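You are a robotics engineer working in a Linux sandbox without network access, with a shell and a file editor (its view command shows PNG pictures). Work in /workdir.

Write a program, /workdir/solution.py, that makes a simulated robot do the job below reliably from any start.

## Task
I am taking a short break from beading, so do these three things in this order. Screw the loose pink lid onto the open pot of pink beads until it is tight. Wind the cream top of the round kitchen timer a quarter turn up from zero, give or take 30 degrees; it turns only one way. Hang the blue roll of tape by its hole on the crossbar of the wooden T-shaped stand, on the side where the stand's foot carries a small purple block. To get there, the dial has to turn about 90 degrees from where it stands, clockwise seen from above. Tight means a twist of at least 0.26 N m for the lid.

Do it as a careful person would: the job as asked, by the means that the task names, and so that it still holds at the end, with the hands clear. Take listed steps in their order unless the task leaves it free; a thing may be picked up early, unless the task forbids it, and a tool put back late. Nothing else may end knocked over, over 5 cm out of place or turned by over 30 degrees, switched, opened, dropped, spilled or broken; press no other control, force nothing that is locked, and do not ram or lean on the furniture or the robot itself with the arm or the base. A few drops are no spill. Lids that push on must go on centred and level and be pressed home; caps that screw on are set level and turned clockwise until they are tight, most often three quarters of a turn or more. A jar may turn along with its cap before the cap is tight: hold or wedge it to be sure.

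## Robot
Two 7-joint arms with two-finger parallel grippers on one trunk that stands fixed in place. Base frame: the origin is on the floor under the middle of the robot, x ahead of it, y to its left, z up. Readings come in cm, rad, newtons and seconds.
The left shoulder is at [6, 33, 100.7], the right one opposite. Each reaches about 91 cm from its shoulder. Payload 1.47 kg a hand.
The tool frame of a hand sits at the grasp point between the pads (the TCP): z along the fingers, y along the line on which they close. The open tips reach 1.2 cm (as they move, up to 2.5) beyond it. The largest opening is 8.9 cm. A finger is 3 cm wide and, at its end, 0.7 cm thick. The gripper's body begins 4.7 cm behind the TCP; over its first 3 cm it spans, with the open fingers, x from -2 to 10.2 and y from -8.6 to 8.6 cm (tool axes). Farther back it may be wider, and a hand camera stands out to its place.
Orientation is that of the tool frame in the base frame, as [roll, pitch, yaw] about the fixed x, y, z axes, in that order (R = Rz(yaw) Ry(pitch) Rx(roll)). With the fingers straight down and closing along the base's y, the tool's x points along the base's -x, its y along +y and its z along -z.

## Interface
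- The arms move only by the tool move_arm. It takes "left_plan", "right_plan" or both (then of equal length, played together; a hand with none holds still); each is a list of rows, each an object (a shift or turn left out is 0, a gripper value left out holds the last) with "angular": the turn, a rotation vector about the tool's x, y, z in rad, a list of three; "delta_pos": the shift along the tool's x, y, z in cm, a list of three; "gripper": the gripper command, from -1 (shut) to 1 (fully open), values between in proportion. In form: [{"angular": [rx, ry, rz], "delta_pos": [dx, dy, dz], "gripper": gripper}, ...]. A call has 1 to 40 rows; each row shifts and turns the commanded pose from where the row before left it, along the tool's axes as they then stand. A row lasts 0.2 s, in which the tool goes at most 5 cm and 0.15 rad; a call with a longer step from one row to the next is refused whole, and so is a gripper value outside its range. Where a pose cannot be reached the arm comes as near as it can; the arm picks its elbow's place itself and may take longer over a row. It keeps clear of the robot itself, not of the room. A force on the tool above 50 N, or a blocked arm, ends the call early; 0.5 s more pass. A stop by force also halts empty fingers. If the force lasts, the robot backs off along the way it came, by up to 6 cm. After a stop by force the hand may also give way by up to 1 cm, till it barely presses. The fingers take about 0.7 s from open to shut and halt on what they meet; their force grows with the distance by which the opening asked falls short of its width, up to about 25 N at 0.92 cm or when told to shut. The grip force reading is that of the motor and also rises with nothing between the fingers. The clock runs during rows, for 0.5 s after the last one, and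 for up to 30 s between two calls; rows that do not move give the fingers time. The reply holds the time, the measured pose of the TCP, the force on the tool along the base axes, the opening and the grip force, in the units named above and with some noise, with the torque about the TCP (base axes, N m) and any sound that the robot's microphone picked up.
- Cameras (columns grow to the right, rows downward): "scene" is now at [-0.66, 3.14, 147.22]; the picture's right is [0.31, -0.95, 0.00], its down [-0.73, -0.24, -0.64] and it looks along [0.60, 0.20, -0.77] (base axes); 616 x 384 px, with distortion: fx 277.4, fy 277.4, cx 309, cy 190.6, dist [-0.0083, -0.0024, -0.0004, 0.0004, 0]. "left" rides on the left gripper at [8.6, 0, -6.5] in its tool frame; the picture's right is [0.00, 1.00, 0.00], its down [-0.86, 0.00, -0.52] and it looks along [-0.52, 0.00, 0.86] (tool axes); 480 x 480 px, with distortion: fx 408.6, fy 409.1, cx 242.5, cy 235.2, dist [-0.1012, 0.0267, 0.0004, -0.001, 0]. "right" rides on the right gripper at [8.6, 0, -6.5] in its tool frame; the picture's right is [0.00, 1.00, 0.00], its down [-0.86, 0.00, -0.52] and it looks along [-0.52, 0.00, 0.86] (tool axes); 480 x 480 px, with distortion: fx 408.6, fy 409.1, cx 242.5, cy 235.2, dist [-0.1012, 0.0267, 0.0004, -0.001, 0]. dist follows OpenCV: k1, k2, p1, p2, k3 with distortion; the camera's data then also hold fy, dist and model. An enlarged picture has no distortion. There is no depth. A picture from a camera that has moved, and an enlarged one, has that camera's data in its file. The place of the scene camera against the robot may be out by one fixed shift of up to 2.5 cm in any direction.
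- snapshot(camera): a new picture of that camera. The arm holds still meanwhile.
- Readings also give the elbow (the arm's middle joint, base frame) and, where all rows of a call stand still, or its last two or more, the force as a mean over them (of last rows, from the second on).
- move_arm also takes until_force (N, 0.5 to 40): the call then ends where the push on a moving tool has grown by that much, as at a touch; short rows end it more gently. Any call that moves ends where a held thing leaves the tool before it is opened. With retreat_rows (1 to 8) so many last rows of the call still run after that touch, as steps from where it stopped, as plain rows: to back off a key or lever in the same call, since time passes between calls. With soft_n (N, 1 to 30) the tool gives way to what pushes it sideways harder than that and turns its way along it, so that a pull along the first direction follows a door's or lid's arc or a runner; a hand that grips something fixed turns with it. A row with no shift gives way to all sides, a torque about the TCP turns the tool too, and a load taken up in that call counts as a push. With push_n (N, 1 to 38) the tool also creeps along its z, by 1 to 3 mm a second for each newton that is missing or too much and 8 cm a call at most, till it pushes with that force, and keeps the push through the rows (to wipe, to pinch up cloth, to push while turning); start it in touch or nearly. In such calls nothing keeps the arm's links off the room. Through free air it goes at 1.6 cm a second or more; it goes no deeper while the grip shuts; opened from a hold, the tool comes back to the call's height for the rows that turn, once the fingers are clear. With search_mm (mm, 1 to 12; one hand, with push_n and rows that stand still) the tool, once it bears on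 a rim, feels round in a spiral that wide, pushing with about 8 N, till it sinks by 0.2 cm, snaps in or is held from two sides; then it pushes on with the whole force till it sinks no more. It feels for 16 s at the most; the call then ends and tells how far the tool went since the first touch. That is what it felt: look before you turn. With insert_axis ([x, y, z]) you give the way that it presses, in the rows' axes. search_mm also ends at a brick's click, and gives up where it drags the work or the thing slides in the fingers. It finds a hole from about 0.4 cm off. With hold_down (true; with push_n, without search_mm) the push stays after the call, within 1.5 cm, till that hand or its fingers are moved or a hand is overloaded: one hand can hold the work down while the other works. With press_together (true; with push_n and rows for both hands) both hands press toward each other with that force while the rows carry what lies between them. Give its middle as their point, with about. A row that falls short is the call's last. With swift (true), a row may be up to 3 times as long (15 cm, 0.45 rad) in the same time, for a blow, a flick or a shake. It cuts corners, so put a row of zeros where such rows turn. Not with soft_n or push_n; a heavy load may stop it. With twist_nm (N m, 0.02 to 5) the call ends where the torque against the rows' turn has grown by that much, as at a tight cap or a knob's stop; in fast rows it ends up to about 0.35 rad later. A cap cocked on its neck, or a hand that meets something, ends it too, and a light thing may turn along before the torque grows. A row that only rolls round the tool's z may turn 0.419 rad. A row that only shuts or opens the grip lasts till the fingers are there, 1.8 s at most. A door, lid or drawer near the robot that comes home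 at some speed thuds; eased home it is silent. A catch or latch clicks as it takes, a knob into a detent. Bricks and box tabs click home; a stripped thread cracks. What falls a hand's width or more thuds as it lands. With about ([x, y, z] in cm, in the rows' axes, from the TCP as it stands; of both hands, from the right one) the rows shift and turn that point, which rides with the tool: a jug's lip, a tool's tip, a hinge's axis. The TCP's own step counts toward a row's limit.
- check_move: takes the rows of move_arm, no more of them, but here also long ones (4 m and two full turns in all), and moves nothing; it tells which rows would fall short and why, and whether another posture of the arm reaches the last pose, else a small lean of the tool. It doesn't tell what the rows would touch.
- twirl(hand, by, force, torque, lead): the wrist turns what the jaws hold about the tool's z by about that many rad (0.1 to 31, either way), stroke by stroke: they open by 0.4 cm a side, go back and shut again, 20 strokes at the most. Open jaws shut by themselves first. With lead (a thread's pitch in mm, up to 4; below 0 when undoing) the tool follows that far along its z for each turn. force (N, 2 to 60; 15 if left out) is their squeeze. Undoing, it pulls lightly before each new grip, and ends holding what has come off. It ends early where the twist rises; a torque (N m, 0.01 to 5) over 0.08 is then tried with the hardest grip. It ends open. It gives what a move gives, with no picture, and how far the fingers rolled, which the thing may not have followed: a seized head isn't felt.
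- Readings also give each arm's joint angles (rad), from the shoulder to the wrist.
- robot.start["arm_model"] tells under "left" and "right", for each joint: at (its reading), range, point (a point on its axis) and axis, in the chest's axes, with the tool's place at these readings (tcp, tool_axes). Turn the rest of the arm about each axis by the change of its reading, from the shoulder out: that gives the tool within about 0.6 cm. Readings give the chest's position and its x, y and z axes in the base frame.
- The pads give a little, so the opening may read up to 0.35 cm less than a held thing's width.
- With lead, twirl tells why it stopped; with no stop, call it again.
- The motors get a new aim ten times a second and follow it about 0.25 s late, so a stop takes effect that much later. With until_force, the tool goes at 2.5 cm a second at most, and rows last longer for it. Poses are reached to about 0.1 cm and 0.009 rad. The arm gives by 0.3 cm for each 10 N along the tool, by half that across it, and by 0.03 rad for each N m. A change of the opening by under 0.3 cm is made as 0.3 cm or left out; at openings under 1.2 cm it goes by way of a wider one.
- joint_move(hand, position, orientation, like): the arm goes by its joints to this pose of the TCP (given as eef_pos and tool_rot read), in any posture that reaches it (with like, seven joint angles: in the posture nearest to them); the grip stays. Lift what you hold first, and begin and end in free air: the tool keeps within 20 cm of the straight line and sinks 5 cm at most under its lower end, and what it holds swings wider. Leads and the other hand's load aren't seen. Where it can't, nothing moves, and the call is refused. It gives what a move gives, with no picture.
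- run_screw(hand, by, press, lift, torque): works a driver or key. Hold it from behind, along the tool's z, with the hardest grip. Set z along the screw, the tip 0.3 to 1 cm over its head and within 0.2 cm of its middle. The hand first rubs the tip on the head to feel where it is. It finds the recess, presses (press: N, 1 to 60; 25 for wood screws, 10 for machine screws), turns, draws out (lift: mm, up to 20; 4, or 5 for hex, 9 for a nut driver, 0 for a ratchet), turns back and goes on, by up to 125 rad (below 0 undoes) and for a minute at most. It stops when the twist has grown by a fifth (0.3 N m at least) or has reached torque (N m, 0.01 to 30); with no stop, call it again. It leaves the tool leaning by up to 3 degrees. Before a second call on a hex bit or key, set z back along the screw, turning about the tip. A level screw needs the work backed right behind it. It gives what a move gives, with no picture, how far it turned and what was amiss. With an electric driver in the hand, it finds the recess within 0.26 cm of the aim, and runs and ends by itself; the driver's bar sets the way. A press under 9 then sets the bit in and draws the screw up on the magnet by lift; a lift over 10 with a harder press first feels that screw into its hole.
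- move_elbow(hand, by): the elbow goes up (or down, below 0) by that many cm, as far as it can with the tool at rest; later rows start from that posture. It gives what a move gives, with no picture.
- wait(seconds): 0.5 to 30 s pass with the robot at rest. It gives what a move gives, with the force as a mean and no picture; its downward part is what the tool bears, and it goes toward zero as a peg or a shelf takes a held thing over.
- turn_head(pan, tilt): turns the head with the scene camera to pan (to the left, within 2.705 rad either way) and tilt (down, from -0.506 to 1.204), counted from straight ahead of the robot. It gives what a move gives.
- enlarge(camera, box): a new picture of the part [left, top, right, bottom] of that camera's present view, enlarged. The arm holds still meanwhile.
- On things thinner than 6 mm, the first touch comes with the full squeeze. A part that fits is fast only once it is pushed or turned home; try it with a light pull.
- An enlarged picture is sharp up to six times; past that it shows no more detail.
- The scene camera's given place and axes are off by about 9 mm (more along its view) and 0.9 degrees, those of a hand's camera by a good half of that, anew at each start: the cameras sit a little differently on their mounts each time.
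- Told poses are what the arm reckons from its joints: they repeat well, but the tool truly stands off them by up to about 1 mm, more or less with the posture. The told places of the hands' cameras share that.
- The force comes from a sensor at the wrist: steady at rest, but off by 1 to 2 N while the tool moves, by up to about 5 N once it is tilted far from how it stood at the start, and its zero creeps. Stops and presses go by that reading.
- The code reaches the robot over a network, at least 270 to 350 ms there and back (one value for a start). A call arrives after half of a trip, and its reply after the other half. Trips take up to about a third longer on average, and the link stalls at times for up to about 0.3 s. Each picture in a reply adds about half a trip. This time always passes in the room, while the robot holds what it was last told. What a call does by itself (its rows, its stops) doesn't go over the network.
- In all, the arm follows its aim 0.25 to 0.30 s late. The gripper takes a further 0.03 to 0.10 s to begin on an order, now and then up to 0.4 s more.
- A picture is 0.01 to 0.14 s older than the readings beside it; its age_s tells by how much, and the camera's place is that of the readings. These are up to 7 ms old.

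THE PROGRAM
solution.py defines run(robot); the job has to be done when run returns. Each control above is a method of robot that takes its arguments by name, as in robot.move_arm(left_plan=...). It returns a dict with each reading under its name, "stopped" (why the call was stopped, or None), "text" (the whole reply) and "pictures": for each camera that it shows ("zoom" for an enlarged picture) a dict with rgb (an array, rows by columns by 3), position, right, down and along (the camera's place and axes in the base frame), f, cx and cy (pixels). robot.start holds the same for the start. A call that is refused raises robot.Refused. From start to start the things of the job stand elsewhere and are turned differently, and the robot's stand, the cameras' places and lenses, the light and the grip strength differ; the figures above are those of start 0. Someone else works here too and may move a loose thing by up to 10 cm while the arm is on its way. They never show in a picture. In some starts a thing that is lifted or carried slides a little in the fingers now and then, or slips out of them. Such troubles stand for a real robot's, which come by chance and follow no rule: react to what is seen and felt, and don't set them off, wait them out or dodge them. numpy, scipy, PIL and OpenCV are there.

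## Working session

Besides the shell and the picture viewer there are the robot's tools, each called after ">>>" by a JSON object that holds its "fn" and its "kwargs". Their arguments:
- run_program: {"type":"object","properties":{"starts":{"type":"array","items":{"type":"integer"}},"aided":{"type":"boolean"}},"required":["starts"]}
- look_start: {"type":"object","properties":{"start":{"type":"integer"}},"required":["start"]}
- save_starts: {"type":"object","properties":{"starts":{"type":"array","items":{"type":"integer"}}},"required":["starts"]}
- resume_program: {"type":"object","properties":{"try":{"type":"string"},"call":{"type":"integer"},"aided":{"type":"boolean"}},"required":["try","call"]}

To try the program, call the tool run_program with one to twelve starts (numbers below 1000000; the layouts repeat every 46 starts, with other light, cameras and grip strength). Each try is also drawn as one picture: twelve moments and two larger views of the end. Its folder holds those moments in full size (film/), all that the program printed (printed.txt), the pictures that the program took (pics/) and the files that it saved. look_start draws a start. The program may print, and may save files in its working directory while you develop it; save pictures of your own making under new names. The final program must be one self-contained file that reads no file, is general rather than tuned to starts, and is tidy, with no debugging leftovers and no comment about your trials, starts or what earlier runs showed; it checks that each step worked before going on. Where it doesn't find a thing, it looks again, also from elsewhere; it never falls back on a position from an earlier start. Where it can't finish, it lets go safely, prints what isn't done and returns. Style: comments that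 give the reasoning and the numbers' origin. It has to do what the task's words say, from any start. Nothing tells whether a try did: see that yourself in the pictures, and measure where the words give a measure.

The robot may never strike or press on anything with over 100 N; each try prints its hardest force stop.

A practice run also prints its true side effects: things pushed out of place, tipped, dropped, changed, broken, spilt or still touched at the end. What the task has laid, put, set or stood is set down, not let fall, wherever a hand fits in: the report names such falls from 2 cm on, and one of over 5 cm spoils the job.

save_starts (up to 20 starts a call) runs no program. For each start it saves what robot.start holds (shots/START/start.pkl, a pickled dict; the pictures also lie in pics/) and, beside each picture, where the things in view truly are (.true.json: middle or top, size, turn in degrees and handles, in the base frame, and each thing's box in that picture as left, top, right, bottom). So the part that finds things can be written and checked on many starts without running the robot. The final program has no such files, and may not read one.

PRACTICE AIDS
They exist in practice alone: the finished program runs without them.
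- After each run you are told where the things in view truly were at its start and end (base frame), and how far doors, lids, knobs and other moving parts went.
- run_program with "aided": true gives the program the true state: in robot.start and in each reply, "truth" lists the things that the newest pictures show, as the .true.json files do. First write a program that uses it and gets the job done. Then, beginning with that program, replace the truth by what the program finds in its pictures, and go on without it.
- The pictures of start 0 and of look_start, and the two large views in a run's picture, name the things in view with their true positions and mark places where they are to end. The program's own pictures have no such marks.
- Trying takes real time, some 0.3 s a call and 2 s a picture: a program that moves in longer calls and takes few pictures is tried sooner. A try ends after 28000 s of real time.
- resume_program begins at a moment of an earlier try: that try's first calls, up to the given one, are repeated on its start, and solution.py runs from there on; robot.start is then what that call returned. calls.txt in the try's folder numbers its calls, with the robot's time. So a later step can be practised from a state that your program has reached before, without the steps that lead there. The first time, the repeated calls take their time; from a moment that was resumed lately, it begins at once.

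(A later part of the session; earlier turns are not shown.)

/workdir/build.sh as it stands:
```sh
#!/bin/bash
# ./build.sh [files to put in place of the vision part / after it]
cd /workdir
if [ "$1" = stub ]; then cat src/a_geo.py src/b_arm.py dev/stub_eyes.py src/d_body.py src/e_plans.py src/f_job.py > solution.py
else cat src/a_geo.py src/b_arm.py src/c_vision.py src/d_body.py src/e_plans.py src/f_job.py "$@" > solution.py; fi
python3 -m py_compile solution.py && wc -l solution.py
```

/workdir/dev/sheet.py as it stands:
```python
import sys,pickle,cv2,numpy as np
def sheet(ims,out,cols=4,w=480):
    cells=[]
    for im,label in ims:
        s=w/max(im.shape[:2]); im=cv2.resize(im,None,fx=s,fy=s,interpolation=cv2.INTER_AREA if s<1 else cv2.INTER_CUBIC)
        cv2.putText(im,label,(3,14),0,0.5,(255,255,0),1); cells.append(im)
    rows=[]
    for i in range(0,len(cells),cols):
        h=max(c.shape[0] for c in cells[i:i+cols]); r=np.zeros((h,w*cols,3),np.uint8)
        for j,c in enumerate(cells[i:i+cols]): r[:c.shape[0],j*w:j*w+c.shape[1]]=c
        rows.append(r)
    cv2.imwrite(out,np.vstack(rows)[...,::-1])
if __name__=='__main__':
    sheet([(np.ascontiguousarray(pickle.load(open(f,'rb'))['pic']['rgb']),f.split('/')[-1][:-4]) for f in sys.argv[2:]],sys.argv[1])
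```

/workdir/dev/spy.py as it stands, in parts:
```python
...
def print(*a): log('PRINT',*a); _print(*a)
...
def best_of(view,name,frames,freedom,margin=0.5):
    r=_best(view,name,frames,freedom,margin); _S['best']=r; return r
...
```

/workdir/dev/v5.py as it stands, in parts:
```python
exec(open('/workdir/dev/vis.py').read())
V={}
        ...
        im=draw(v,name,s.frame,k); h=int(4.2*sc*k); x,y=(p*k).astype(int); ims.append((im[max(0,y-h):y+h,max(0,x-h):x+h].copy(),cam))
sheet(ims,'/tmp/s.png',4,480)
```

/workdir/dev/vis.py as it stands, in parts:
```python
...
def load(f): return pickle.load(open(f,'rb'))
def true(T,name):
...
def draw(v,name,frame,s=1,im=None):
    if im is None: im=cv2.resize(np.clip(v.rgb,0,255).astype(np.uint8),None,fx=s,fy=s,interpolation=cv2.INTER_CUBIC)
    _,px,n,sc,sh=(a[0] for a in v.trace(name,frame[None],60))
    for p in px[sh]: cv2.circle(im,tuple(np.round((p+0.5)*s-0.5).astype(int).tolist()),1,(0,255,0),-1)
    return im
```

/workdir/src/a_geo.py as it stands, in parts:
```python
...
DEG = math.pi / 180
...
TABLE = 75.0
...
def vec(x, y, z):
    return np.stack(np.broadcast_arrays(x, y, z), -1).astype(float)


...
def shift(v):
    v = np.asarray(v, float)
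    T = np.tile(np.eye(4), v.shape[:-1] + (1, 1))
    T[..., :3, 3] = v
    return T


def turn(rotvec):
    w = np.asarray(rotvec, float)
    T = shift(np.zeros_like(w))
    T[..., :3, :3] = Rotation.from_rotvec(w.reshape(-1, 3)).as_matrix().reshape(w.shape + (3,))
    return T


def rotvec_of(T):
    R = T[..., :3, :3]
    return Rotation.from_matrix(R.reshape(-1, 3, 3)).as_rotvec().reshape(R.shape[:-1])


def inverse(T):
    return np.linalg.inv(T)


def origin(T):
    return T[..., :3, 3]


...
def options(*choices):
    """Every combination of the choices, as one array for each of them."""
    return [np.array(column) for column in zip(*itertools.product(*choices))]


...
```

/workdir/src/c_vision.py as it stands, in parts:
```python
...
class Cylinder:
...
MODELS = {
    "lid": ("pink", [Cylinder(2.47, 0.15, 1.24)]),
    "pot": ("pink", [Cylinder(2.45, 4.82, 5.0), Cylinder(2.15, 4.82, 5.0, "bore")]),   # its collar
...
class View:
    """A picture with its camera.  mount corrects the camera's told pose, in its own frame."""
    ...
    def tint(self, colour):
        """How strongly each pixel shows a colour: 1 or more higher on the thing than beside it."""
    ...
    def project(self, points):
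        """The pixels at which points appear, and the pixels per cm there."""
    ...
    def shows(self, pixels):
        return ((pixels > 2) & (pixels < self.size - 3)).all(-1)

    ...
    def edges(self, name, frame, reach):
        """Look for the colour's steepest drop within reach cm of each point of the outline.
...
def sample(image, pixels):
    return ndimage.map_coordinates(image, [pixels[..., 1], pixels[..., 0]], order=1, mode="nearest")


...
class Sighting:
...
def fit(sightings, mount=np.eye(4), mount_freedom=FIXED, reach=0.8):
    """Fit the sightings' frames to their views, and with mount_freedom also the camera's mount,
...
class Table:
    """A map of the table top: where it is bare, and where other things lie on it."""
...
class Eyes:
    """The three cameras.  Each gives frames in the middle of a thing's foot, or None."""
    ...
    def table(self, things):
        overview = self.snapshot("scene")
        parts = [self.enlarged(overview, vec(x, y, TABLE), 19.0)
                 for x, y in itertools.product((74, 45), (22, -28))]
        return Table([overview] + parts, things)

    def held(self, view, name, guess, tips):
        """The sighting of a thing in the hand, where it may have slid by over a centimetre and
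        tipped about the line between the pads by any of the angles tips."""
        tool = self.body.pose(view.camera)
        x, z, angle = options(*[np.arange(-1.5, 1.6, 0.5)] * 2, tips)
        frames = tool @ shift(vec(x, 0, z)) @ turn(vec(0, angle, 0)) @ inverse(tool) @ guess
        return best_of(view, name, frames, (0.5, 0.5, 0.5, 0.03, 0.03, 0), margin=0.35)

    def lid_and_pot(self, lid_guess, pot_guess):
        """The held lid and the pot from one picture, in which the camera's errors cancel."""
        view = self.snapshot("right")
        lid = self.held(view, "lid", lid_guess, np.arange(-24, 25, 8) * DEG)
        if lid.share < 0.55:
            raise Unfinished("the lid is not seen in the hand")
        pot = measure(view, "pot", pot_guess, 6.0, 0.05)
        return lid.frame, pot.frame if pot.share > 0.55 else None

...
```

```bash
cd /workdir && cat runs/023_start7/log.txt
```

```text
   7 == clear the view True {} None
  13   see 8 scene stand 0.74 [-1.49 -0.49] moved 1.1 yaw 1
  13   see 9 scene pot 0.34 [-6.41 -9.4 ] moved 4.0 
  13   see 10 scene pot 0.99 [-0.59 -0.53] moved 0.9 
  13   see 11 scene lid 1.00 [ 52.55 -25.66] moved 0.6 
  13   see 12 scene timer 0.98 [-0.55 -0.41] moved 0.6 
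  13   see 13 scene tape 0.89 [-0.75 -0.45] moved 0.4 
  23   see 16 right lid 1.00 [ 0.28 -0.08] moved 0.9 
  34 calib right [0.08 0.07 0.  ] [-0.12  0.71 -0.2 ] [0.17 0.28 0.34]
  43   see 30 left tape 0.94 [-0.18  0.1 ] moved 0.8 
  55 calib left [-0.13  0.09  0.  ] [-0.   -0.02 -0.25] [-0.26  0.12 -0.1 ]
  57   see 43 scene lid 1.00 [-0.46 -0.66] moved 0.9 
  57   see 44 scene tape 0.90 [-0.76 -0.46] moved 0.8 
  57   see 45 scene stand 0.73 [-1.5  -0.49] moved 0.0 yaw 1
  57 align [0.44 0.62 0.74] [ 0.65 -0.68  0.61]
  57   see 47 scene stand 0.87 [-0.1   0.09] moved 1.5 yaw 1
  57   see 48 scene pot 0.99 [-0.05  0.08] moved 0.8 
  57   see 49 scene lid 1.00 [0.12 0.06] moved 0.0 
  57   see 50 scene timer 0.95 [0.01 0.15] moved 0.8 
  57   see 51 scene tape 0.81 [-0.16  0.07] moved 0.0 
  57 == find the things True {'pink bead pot': -120.0, 'kitchen timer': 63.0} 0.0
  57   see 58 scene stand 0.88 [-0.1   0.09] moved 0.0 yaw 1
  57   see 59 scene pot 0.98 [-0.05  0.09] moved 0.0 
  57   see 60 scene lid 1.00 [0.12 0.06] moved 0.0 
  57   see 61 scene timer 0.95 [0.08 0.16] moved 0.1 
  57   see 62 scene tape 0.81 [-0.16  0.08] moved 0.0 
  84   see 67 right pot 1.00 [0.06 0.13] moved 0.1 
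  89   see 70 right lid 1.00 [0.09 0.1 ] moved 0.0 
  97 grasp right lid 4.88 27.6
  99 held 75 lid 0.77 slid [-0.39  0.28  0.65] tipped 7.4 err [-0.47  0.26  0.64] tilt 7.8 true 1
  99   see 75 right pot 1.00 [0.08 0.12] moved 0.0 
  99 PRINT While trying to screw the lid tight: the lid has tipped in the fingers.
 106   stop move_arm stopped in row 18 (right hand): the force on the tool changed by as mu {'until_force': 4}
 111   see 82 scene stand 0.87 [-0.11  0.09] moved 0.0 yaw 1
 111   see 83 scene pot 0.97 [-0.03  0.07] moved 0.1 
 111   see 84 scene lid 1.00 [-5.49 -8.49] moved 0.2 
 111   see 85 scene timer 0.95 [0.06 0.14] moved 0.0 
 111   see 86 scene tape 0.82 [-0.16  0.07] moved 0.0 
 119   see 88 right pot 1.00 [0.06 0.11] moved 0.1 
 124   see 91 right lid 1.00 [0.1  0.16] moved 0.1 
 133 grasp right lid 4.88 27.4
 135 held 96 lid 0.66 slid [ 0.17  0.2  -0.48] tipped 15.3 err [ 0.18  0.06 -0.41] tilt 15.4 true 0
 135   see 96 right pot 1.00 [0.06 0.12] moved 0.0 
 135 PRINT While trying to screw the lid tight: the lid has tipped in the fingers.
 142   stop move_arm stopped in row 18 (right hand): the force on the tool changed by as mu {'until_force': 4}
 148   see 103 scene stand 0.87 [-0.1   0.09] moved 0.0 yaw 1
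 148   see 104 scene pot 0.97 [-0.03  0.07] moved 0.1 
 148   see 105 scene lid 1.00 [-5.46 -8.32] moved 0.1 
 148   see 106 scene timer 0.95 [0.08 0.16] moved 0.0 
 148   see 107 scene tape 0.82 [-0.16  0.08] moved 0.0 
 155   see 109 right pot 0.99 [0.07 0.1 ] moved 0.1 
 161   see 112 right lid 1.00 [0.11 0.13] moved 0.1 
 170 grasp right lid 4.88 28.0
 172 held 117 lid 0.97 slid [ 0.26  0.09 -0.34] tipped 6.0 err [ 0.26  0.08 -0.33] tilt 6.1 true 1
 172   see 117 right pot 1.00 [0.08 0.13] moved 0.0 
 177   stop move_arm stopped in row 8 (right hand): the force on the tool changed by as muc {'until_force': 3}
 177   at right [ 54.55 -14.14  83.42] {'until_force': 3}
 181   at right [ 55.21 -13.53  82.9 ] {'push_n': 14}
 184   see 123 right closed_pot 1.00 [0.18 0.15] moved 0.5 
 184 lid on; pot yaw 137.0
 201   see 130 left closed_pot 0.97 [-0.14  0.16] moved 0.3 
 209 grasp left pot 5.16 27.8
 215   see 136 right closed_pot 0.72 [0.2  0.11] moved 0.4 
 222 grasp right lid 4.92 27.9
 234 stroke [-0.02, 0.03, 0.02, 0.03, 0.03, 0.05, 0.05] [ 0.5 -0.4 -0.3]
 239 grasp right lid 4.88 28.1
 251 stroke [-0.02, 0.02, 0.01, 0.05, 0.05, 0.04, 0.05] [ 0.7 -0.4 -0.2]
 258 grasp right lid 4.88 27.8
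 270 stroke [-0.01, 0.03, 0.05, 0.05, 0.02, 0.05, 0.05] [ 0.5 -0.2  0.1]
 275 grasp right lid 4.92 27.1
 290 stroke [0.0, 0.04, 0.07, 0.06, 0.04, 0.18, 0.25, 0.32, 0.38] [ 0.6 -0.4 -0.3]
 292   see 180 right closed_pot 1.00 [0.1  0.05] moved 0.1 
 299 == screw the lid tight True {'pink bead pot': 138.0, 'kitchen timer': 63.0} 0.0
 299 == put the pot back True {'pink bead pot': 138.0, 'kitchen timer': 63.0} 0.0
 306   see 189 scene stand 0.87 [-0.1   0.09] moved 0.0 yaw 1
 306   see 190 scene closed_pot 1.00 [-0.02  0.05] moved 0.1 
 306   see 191 scene timer 0.95 [0.05 0.14] moved 0.0 
 306   see 192 scene tape 0.81 [-0.16  0.08] moved 0.0 
 317   see 196 right timer 0.98 [0.17 0.13] moved 0.1 
 326 grasp right timer 6.2 27.5
 338 wound right 102
 338 == wind the timer True {'pink bead pot': 138.0, 'kitchen timer': 63.0} 0.0
 342 hangs 209 False 0.06 [-13.    14.67   1.2 ]
 342   see 211 scene stand 0.88 [-0.1   0.09] moved 0.0 yaw 1
 342   see 212 scene closed_pot 1.00 [-0.01  0.06] moved 0.0 
 342   see 213 scene timer 0.94 [0.06 0.14] moved 0.2 
 342   see 214 scene tape 0.82 [-0.16  0.07] moved 0.0 
 353   see 218 left stand 0.66 [-0.04 -0.  ] moved 0.1 yaw 0
 356 tape plan 10.0
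 364   see 221 left tape 0.94 [-0.21  0.04] moved 0.1 
 370 grasp left tape 2.08 28.2
 376 held 226 tape 0.83 slid [-0.26 -0.05 -0.3 ] tipped 1.1 err [-0.16 -0.15 -0.19] tilt 89.1 true 91
 376   see 228 scene stand 0.87 [-0.23  0.06] moved 0.2 yaw 1
 386   stop move_arm stopped in row 7 (left hand): the force on the tool changed by as much {'until_force': 2.5}
 386   at left [67.64  8.14 85.56] {'until_force': 2.5}
 394 hangs 237 True 0.70 [ 5.75  0.01 14.  ]
 394 == hang up the tape True {'pink bead pot': 138.0, 'kitchen timer': 60.0} 92.8
 394 == clear the hands True {'pink bead pot': 138.0, 'kitchen timer': 60.0} 92.8
 394 PRINT All is done.
```

```bash
cd /workdir && cat >> dev/vis.py <<'EOF'
def view_of(f):
    d=load(f); return View(d['pic'],d['cam'],d['mount']),d
EOF
cat > dev/v6.py <<'EOF'
exec(open('/workdir/dev/vis.py').read())
ims=[]
for n in (75,96,117):
    v,d=view_of(f'runs/023_start7/p{n:03d}_right.pkl'); T=shift([0.08,0.1,0])@true(d['truth'],'lid')
    s=Sighting('lid',[v],T,(0.5,0.5,0.5,0.03,0.03,0)); fit([s],reach=0.3); print(origin(s.frame)-origin(T),rotvec_of(s.frame)/DEG,s.share)
    im=draw(v,'lid',T,3)
    for p in v.edges('lid',T,0.8)[2]: cv2.circle(im,tuple(((p+.5)*3).astype(int).tolist()),2,(255,255,0),-1)
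    ims.append((im[650:1350,370:1070].copy(),str(n)))
    if n==75: t=np.clip(v.tint('pink')*128,0,255).astype(np.uint8); tt=(cv2.resize(cv2.cvtColor(t,cv2.COLOR_GRAY2RGB),None,fx=3,fy=3)[650:1350,370:1070].copy(),'tint')
sheet(ims+[tt],'/tmp/s.png',2,600)
EOF
python3 dev/v6.py; python3 -c "
import json; d=json.load(open('/workdir/runs/023_start7/truth.json')); print(type(d), list(d)[:10]); print(str(d)[-900:])"
```

```text
[ 0.07  0.02 -0.08] [ 0.02 -0.35  0.  ] 0.9692307692307692
[ 0.05 -0.02 -0.07] [-0.17 -0.38  0.  ] 0.9692307692307692
[ 0.04  0.03 -0.12] [-0.49 -0.26  0.  ] 0.9384615384615385Traceback (most recent call last):
  File "<string>", line 2, in <module>
    import json; d=json.load(open('/workdir/runs/023_start7/truth.json')); print(type(d), list(d)[:10]); print(str(d)[-900:])
                             ~~~~^^^^^^^^^^^^^^^^^^^^^^^^^^^^^^^^^^^^^^^
FileNotFoundError: [Errno 2] No such file or directory: '/workdir/runs/023_start7/truth.json'
```

View /tmp/s.png

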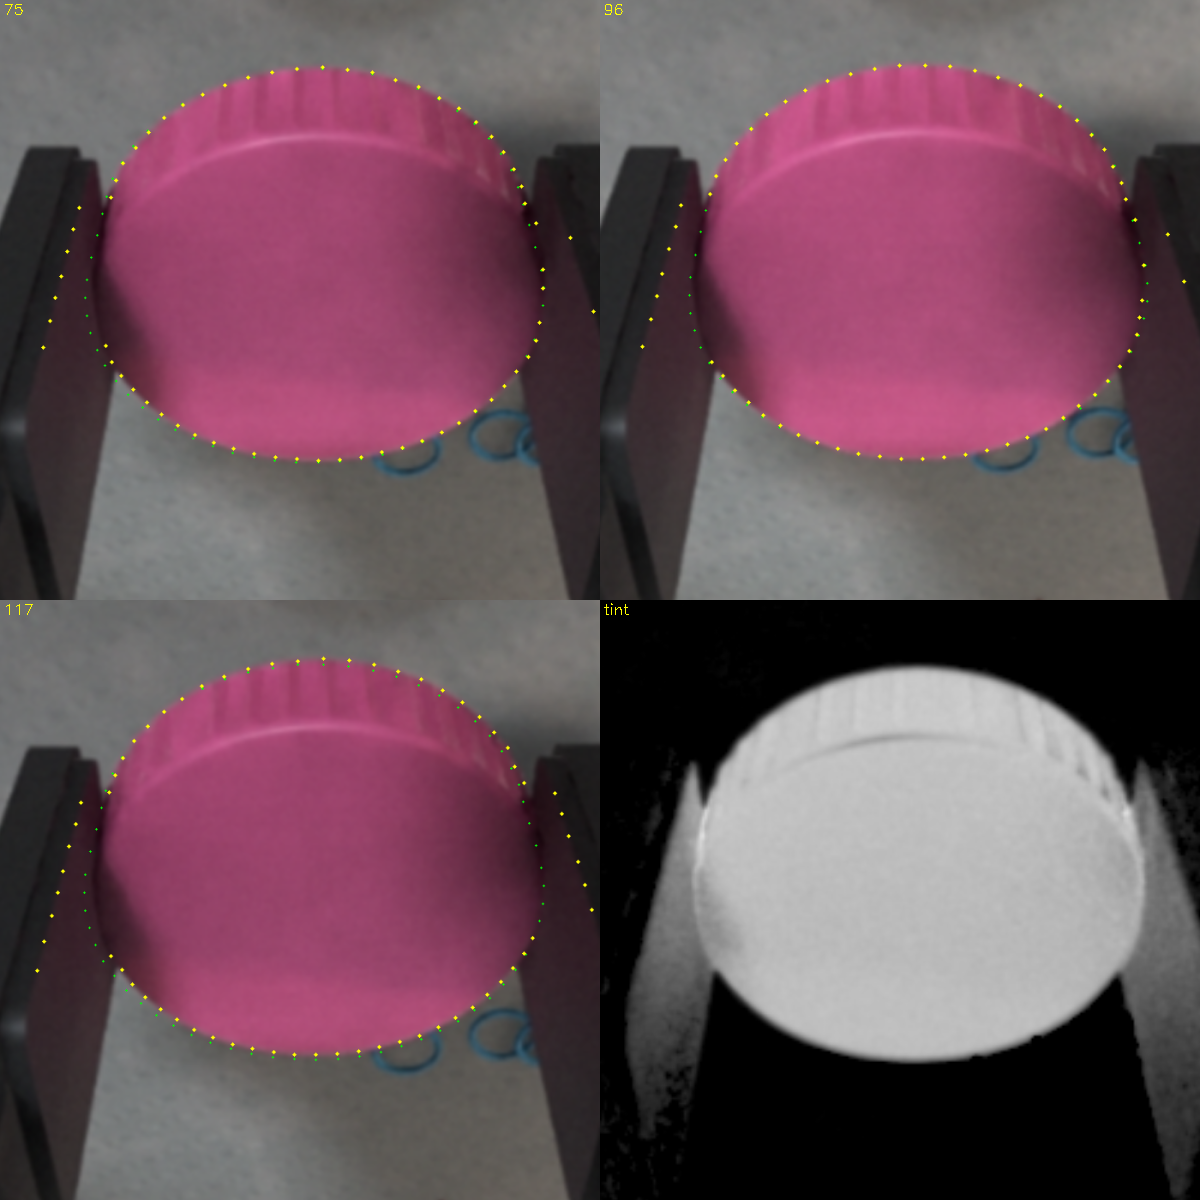

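```bash
cd /workdir && python3 - <<'EOF'
s=open('src/c_vision.py').read()
a=s.index("    def held("); b=s.index("    def lid_and_pot(")
s=s[:a]+'''    def held(self, view, name, guess, tips):
        """The sighting of a thing in the hand.  It is taken to lie as it was grasped, unless it
        fits better after a slide and a tip about the line between the pads, by one of tips."""
        still = Sighting(name, [view], guess, (0.2, 0.2, 0.02, 0.005, 0.005, 0))
        fit([still], reach=0.4)
        tool = self.body.pose(view.camera)
        x, z, angle = options(*[np.arange(-1.5, 1.6, 0.5)] * 2, tips)
        frames = tool @ shift(vec(x, 0, z)) @ turn(vec(0, angle, 0)) @ inverse(tool) @ guess
        slid = best_of(view, name, frames, (1, 1, 1, 0.3, 0.3, 0), margin=0.35)
        return slid if slid.share > still.share + 0.08 else still

'''+s[b:]
s=s.replace('Cylinder(2.47, 0.15, 1.24)','Cylinder(2.46, 0.12, 1.22)')
open('src/c_vision.py','w').write(s)
EOF
cat > dev/v7.py <<'EOF'
exec(open('/workdir/dev/vis.py').read())
class B:
    def pose(s,c): return s.T
e=Eyes(B())
for n in (75,96,117):
    v,d=view_of(f'runs/023_start7/p{n:03d}_right.pkl'); T=shift([0.08,0.1,0])@true(d['truth'],'lid'); e.body.T=d['tool']
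    for dz,dx,a in ((0,0,0),(0.15,0,0),(0.3,0,0),(0.6,0.3,0),(-0.3,0.8,0),(0.3,0,0.15),(0,0,-0.3)):
        g=d['tool']@shift([dx,0,-dz])@turn([0,a,0])@inverse(d['tool'])@T
        s=e.held(v,'lid',g,np.arange(-24,25,8)*DEG); print(n,dz,dx,a,origin(s.frame)-origin(T),rotvec_of(s.frame)/DEG,round(s.share,2),s.freedom[0])
EOF
python3 dev/v7.py; ./build.sh dev/spy.py
cat > dev/tab.py <<'EOF'
exec(open('/workdir/dev/vis.py').read())
ims=[]
for run in sys.argv[1:]:
    c,u,th=load(f'runs/{run}/table.pkl'); fs=sorted(glob.glob(f'runs/{run}/p*_scene.pkl'))
    n=max(i for i,f in enumerate(fs) if os.path.getmtime(f)<=os.path.getmtime(f'runs/{run}/table.pkl') and i<22)
    ov=[i for i,f in enumerate(fs[:30]) if 'dist' in load(f)['pic']]; i=next(a for a,b in zip(ov,ov[1:]) if b-a==5 and a>12)
    vs=[view_of(f)[0] for f in fs[i:i+5]]; t=Table(vs,th)
    r,cc=np.indices(t.SHAPE)*t.CELL+t.CORNER[:,None,None]; P=vec(r,cc,TABLE); im=np.zeros(t.SHAPE+(3,),np.uint8)
    for v in vs:
        px,_=v.project(P); sh=v.shows(px)
        for k in range(3): im[...,k][sh]=np.clip(sample(v.rgb[...,k],px[sh]),0,255)
    for m,col in ((t.from_unusable==0,(0,0,255)),(t.from_clutter==0,(255,0,0))):
        im[m^ndimage.binary_erosion(m)]=col
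    ims.append((np.ascontiguousarray(im[::-1,::-1]),run))
sheet(ims,'/tmp/s.png',2 if len(ims)>1 else 1,900)
EOF
python3 dev/tab.py 023_start7
```

```text
75 0 0 0 [ 0.02  0.04 -0.  ] [0.01 0.01 0.  ] 0.97 0.2
75 0.15 0 0 [-0.08  0.08  0.14] [0.05 0.09 0.  ] 0.92 0.2
75 0.3 0 0 [ 0.04  0.03 -0.03] [ 0.22 -0.34 -0.03] 0.97 1
75 0.6 0.3 0 [ 0.05  0.03 -0.04] [ 0.11 -0.5   0.03] 0.97 1
75 -0.3 0.8 0 [ 0.04  0.03 -0.03] [ 0.15 -0.4   0.  ] 0.97 1
75 0.3 0 0.15 [ 0.04  0.03 -0.03] [ 0.22 -0.32 -0.03] 0.97 1
75 0 0 -0.3 [ 0.04  0.03 -0.03] [ 0.19 -0.38  0.  ] 0.97 1
96 0 0 0 [ 0.01 -0.01 -0.  ] [-0.01 -0.01 -0.  ] 0.95 0.2
96 0.15 0 0 [-0.08  0.04  0.14] [ 0.04  0.08 -0.  ] 0.92 0.2
96 0.3 0 0 [ 0.03 -0.01 -0.03] [-0.21 -0.48 -0.01] 0.98 1
96 0.6 0.3 0 [ 0.05 -0.02 -0.04] [-0.34 -0.7   0.01] 0.98 1
96 -0.3 0.8 0 [ 0.03 -0.01 -0.02] [-0.12 -0.38 -0.02] 0.97 1
96 0.3 0 0.15 [ 0.04 -0.02 -0.03] [-0.26 -0.59 -0.  ] 0.98 1
96 0 0 -0.3 [ 0.04 -0.02 -0.03] [-0.22 -0.55  0.  ] 0.98 1
117 0 0 0 [-0.02  0.06 -0.01] [-0.    0.02 -0.  ] 0.94 0.2
117 0.15 0 0 [-0.11  0.1   0.14] [ 0.04  0.09 -0.  ] 0.89 0.2
117 0.3 0 0 [ 0.02  0.04 -0.07] [-0.88 -0.17  0.02] 0.95 1
117 0.6 0.3 0 [ 0.03  0.03 -0.07] [-1.   -0.25 -0.02] 0.94 1
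117 -0.3 0.8 0 [ 0.03  0.04 -0.07] [-0.92 -0.23 -0.  ] 0.95 1
117 0.3 0 0.15 [ 0.02  0.04 -0.07] [-0.86 -0.13  0.02] 0.95 1
117 0 0 -0.3 [ 0.03  0.04 -0.07] [-0.9 -0.2 -0. ] 0.95 1
1828 solution.py
```

View /tmp/s.png

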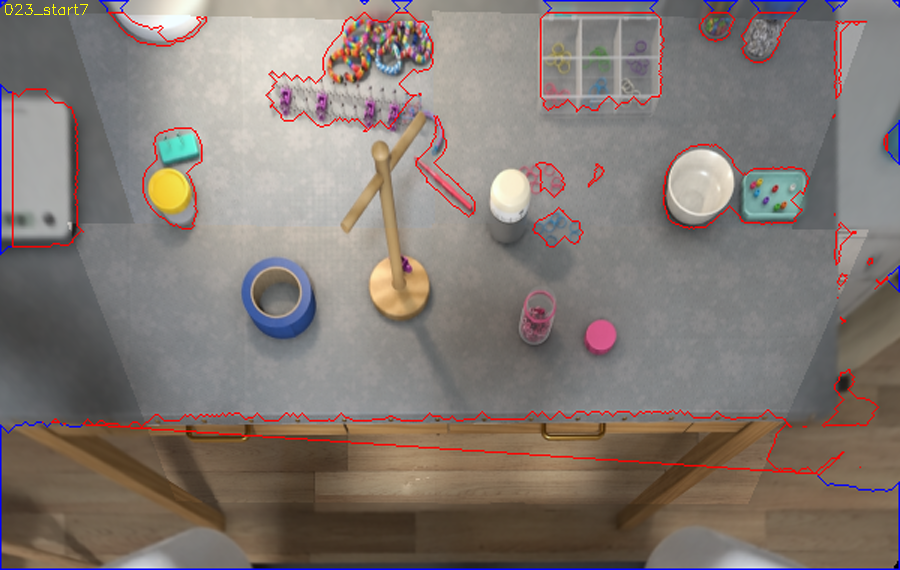

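```bash
cd /workdir && ls && wc -l src/*.py && cat build.sh
```

```text
__pycache__
build.sh
dev
pics
runs
shots
solution.py
src
start0
  143 src/a_geo.py
  276 src/b_arm.py
  454 src/c_vision.py
  115 src/d_body.py
  292 src/e_plans.py
  471 src/f_job.py
 1751 total
#!/bin/bash
# ./build.sh [files to put in place of the vision part / after it]
cd /workdir
if [ "$1" = stub ]; then cat src/a_geo.py src/b_arm.py dev/stub_eyes.py src/d_body.py src/e_plans.py src/f_job.py > solution.py
else cat src/a_geo.py src/b_arm.py src/c_vision.py src/d_body.py src/e_plans.py src/f_job.py "$@" > solution.py; fi
python3 -m py_compile solution.py && wc -l solution.py
```

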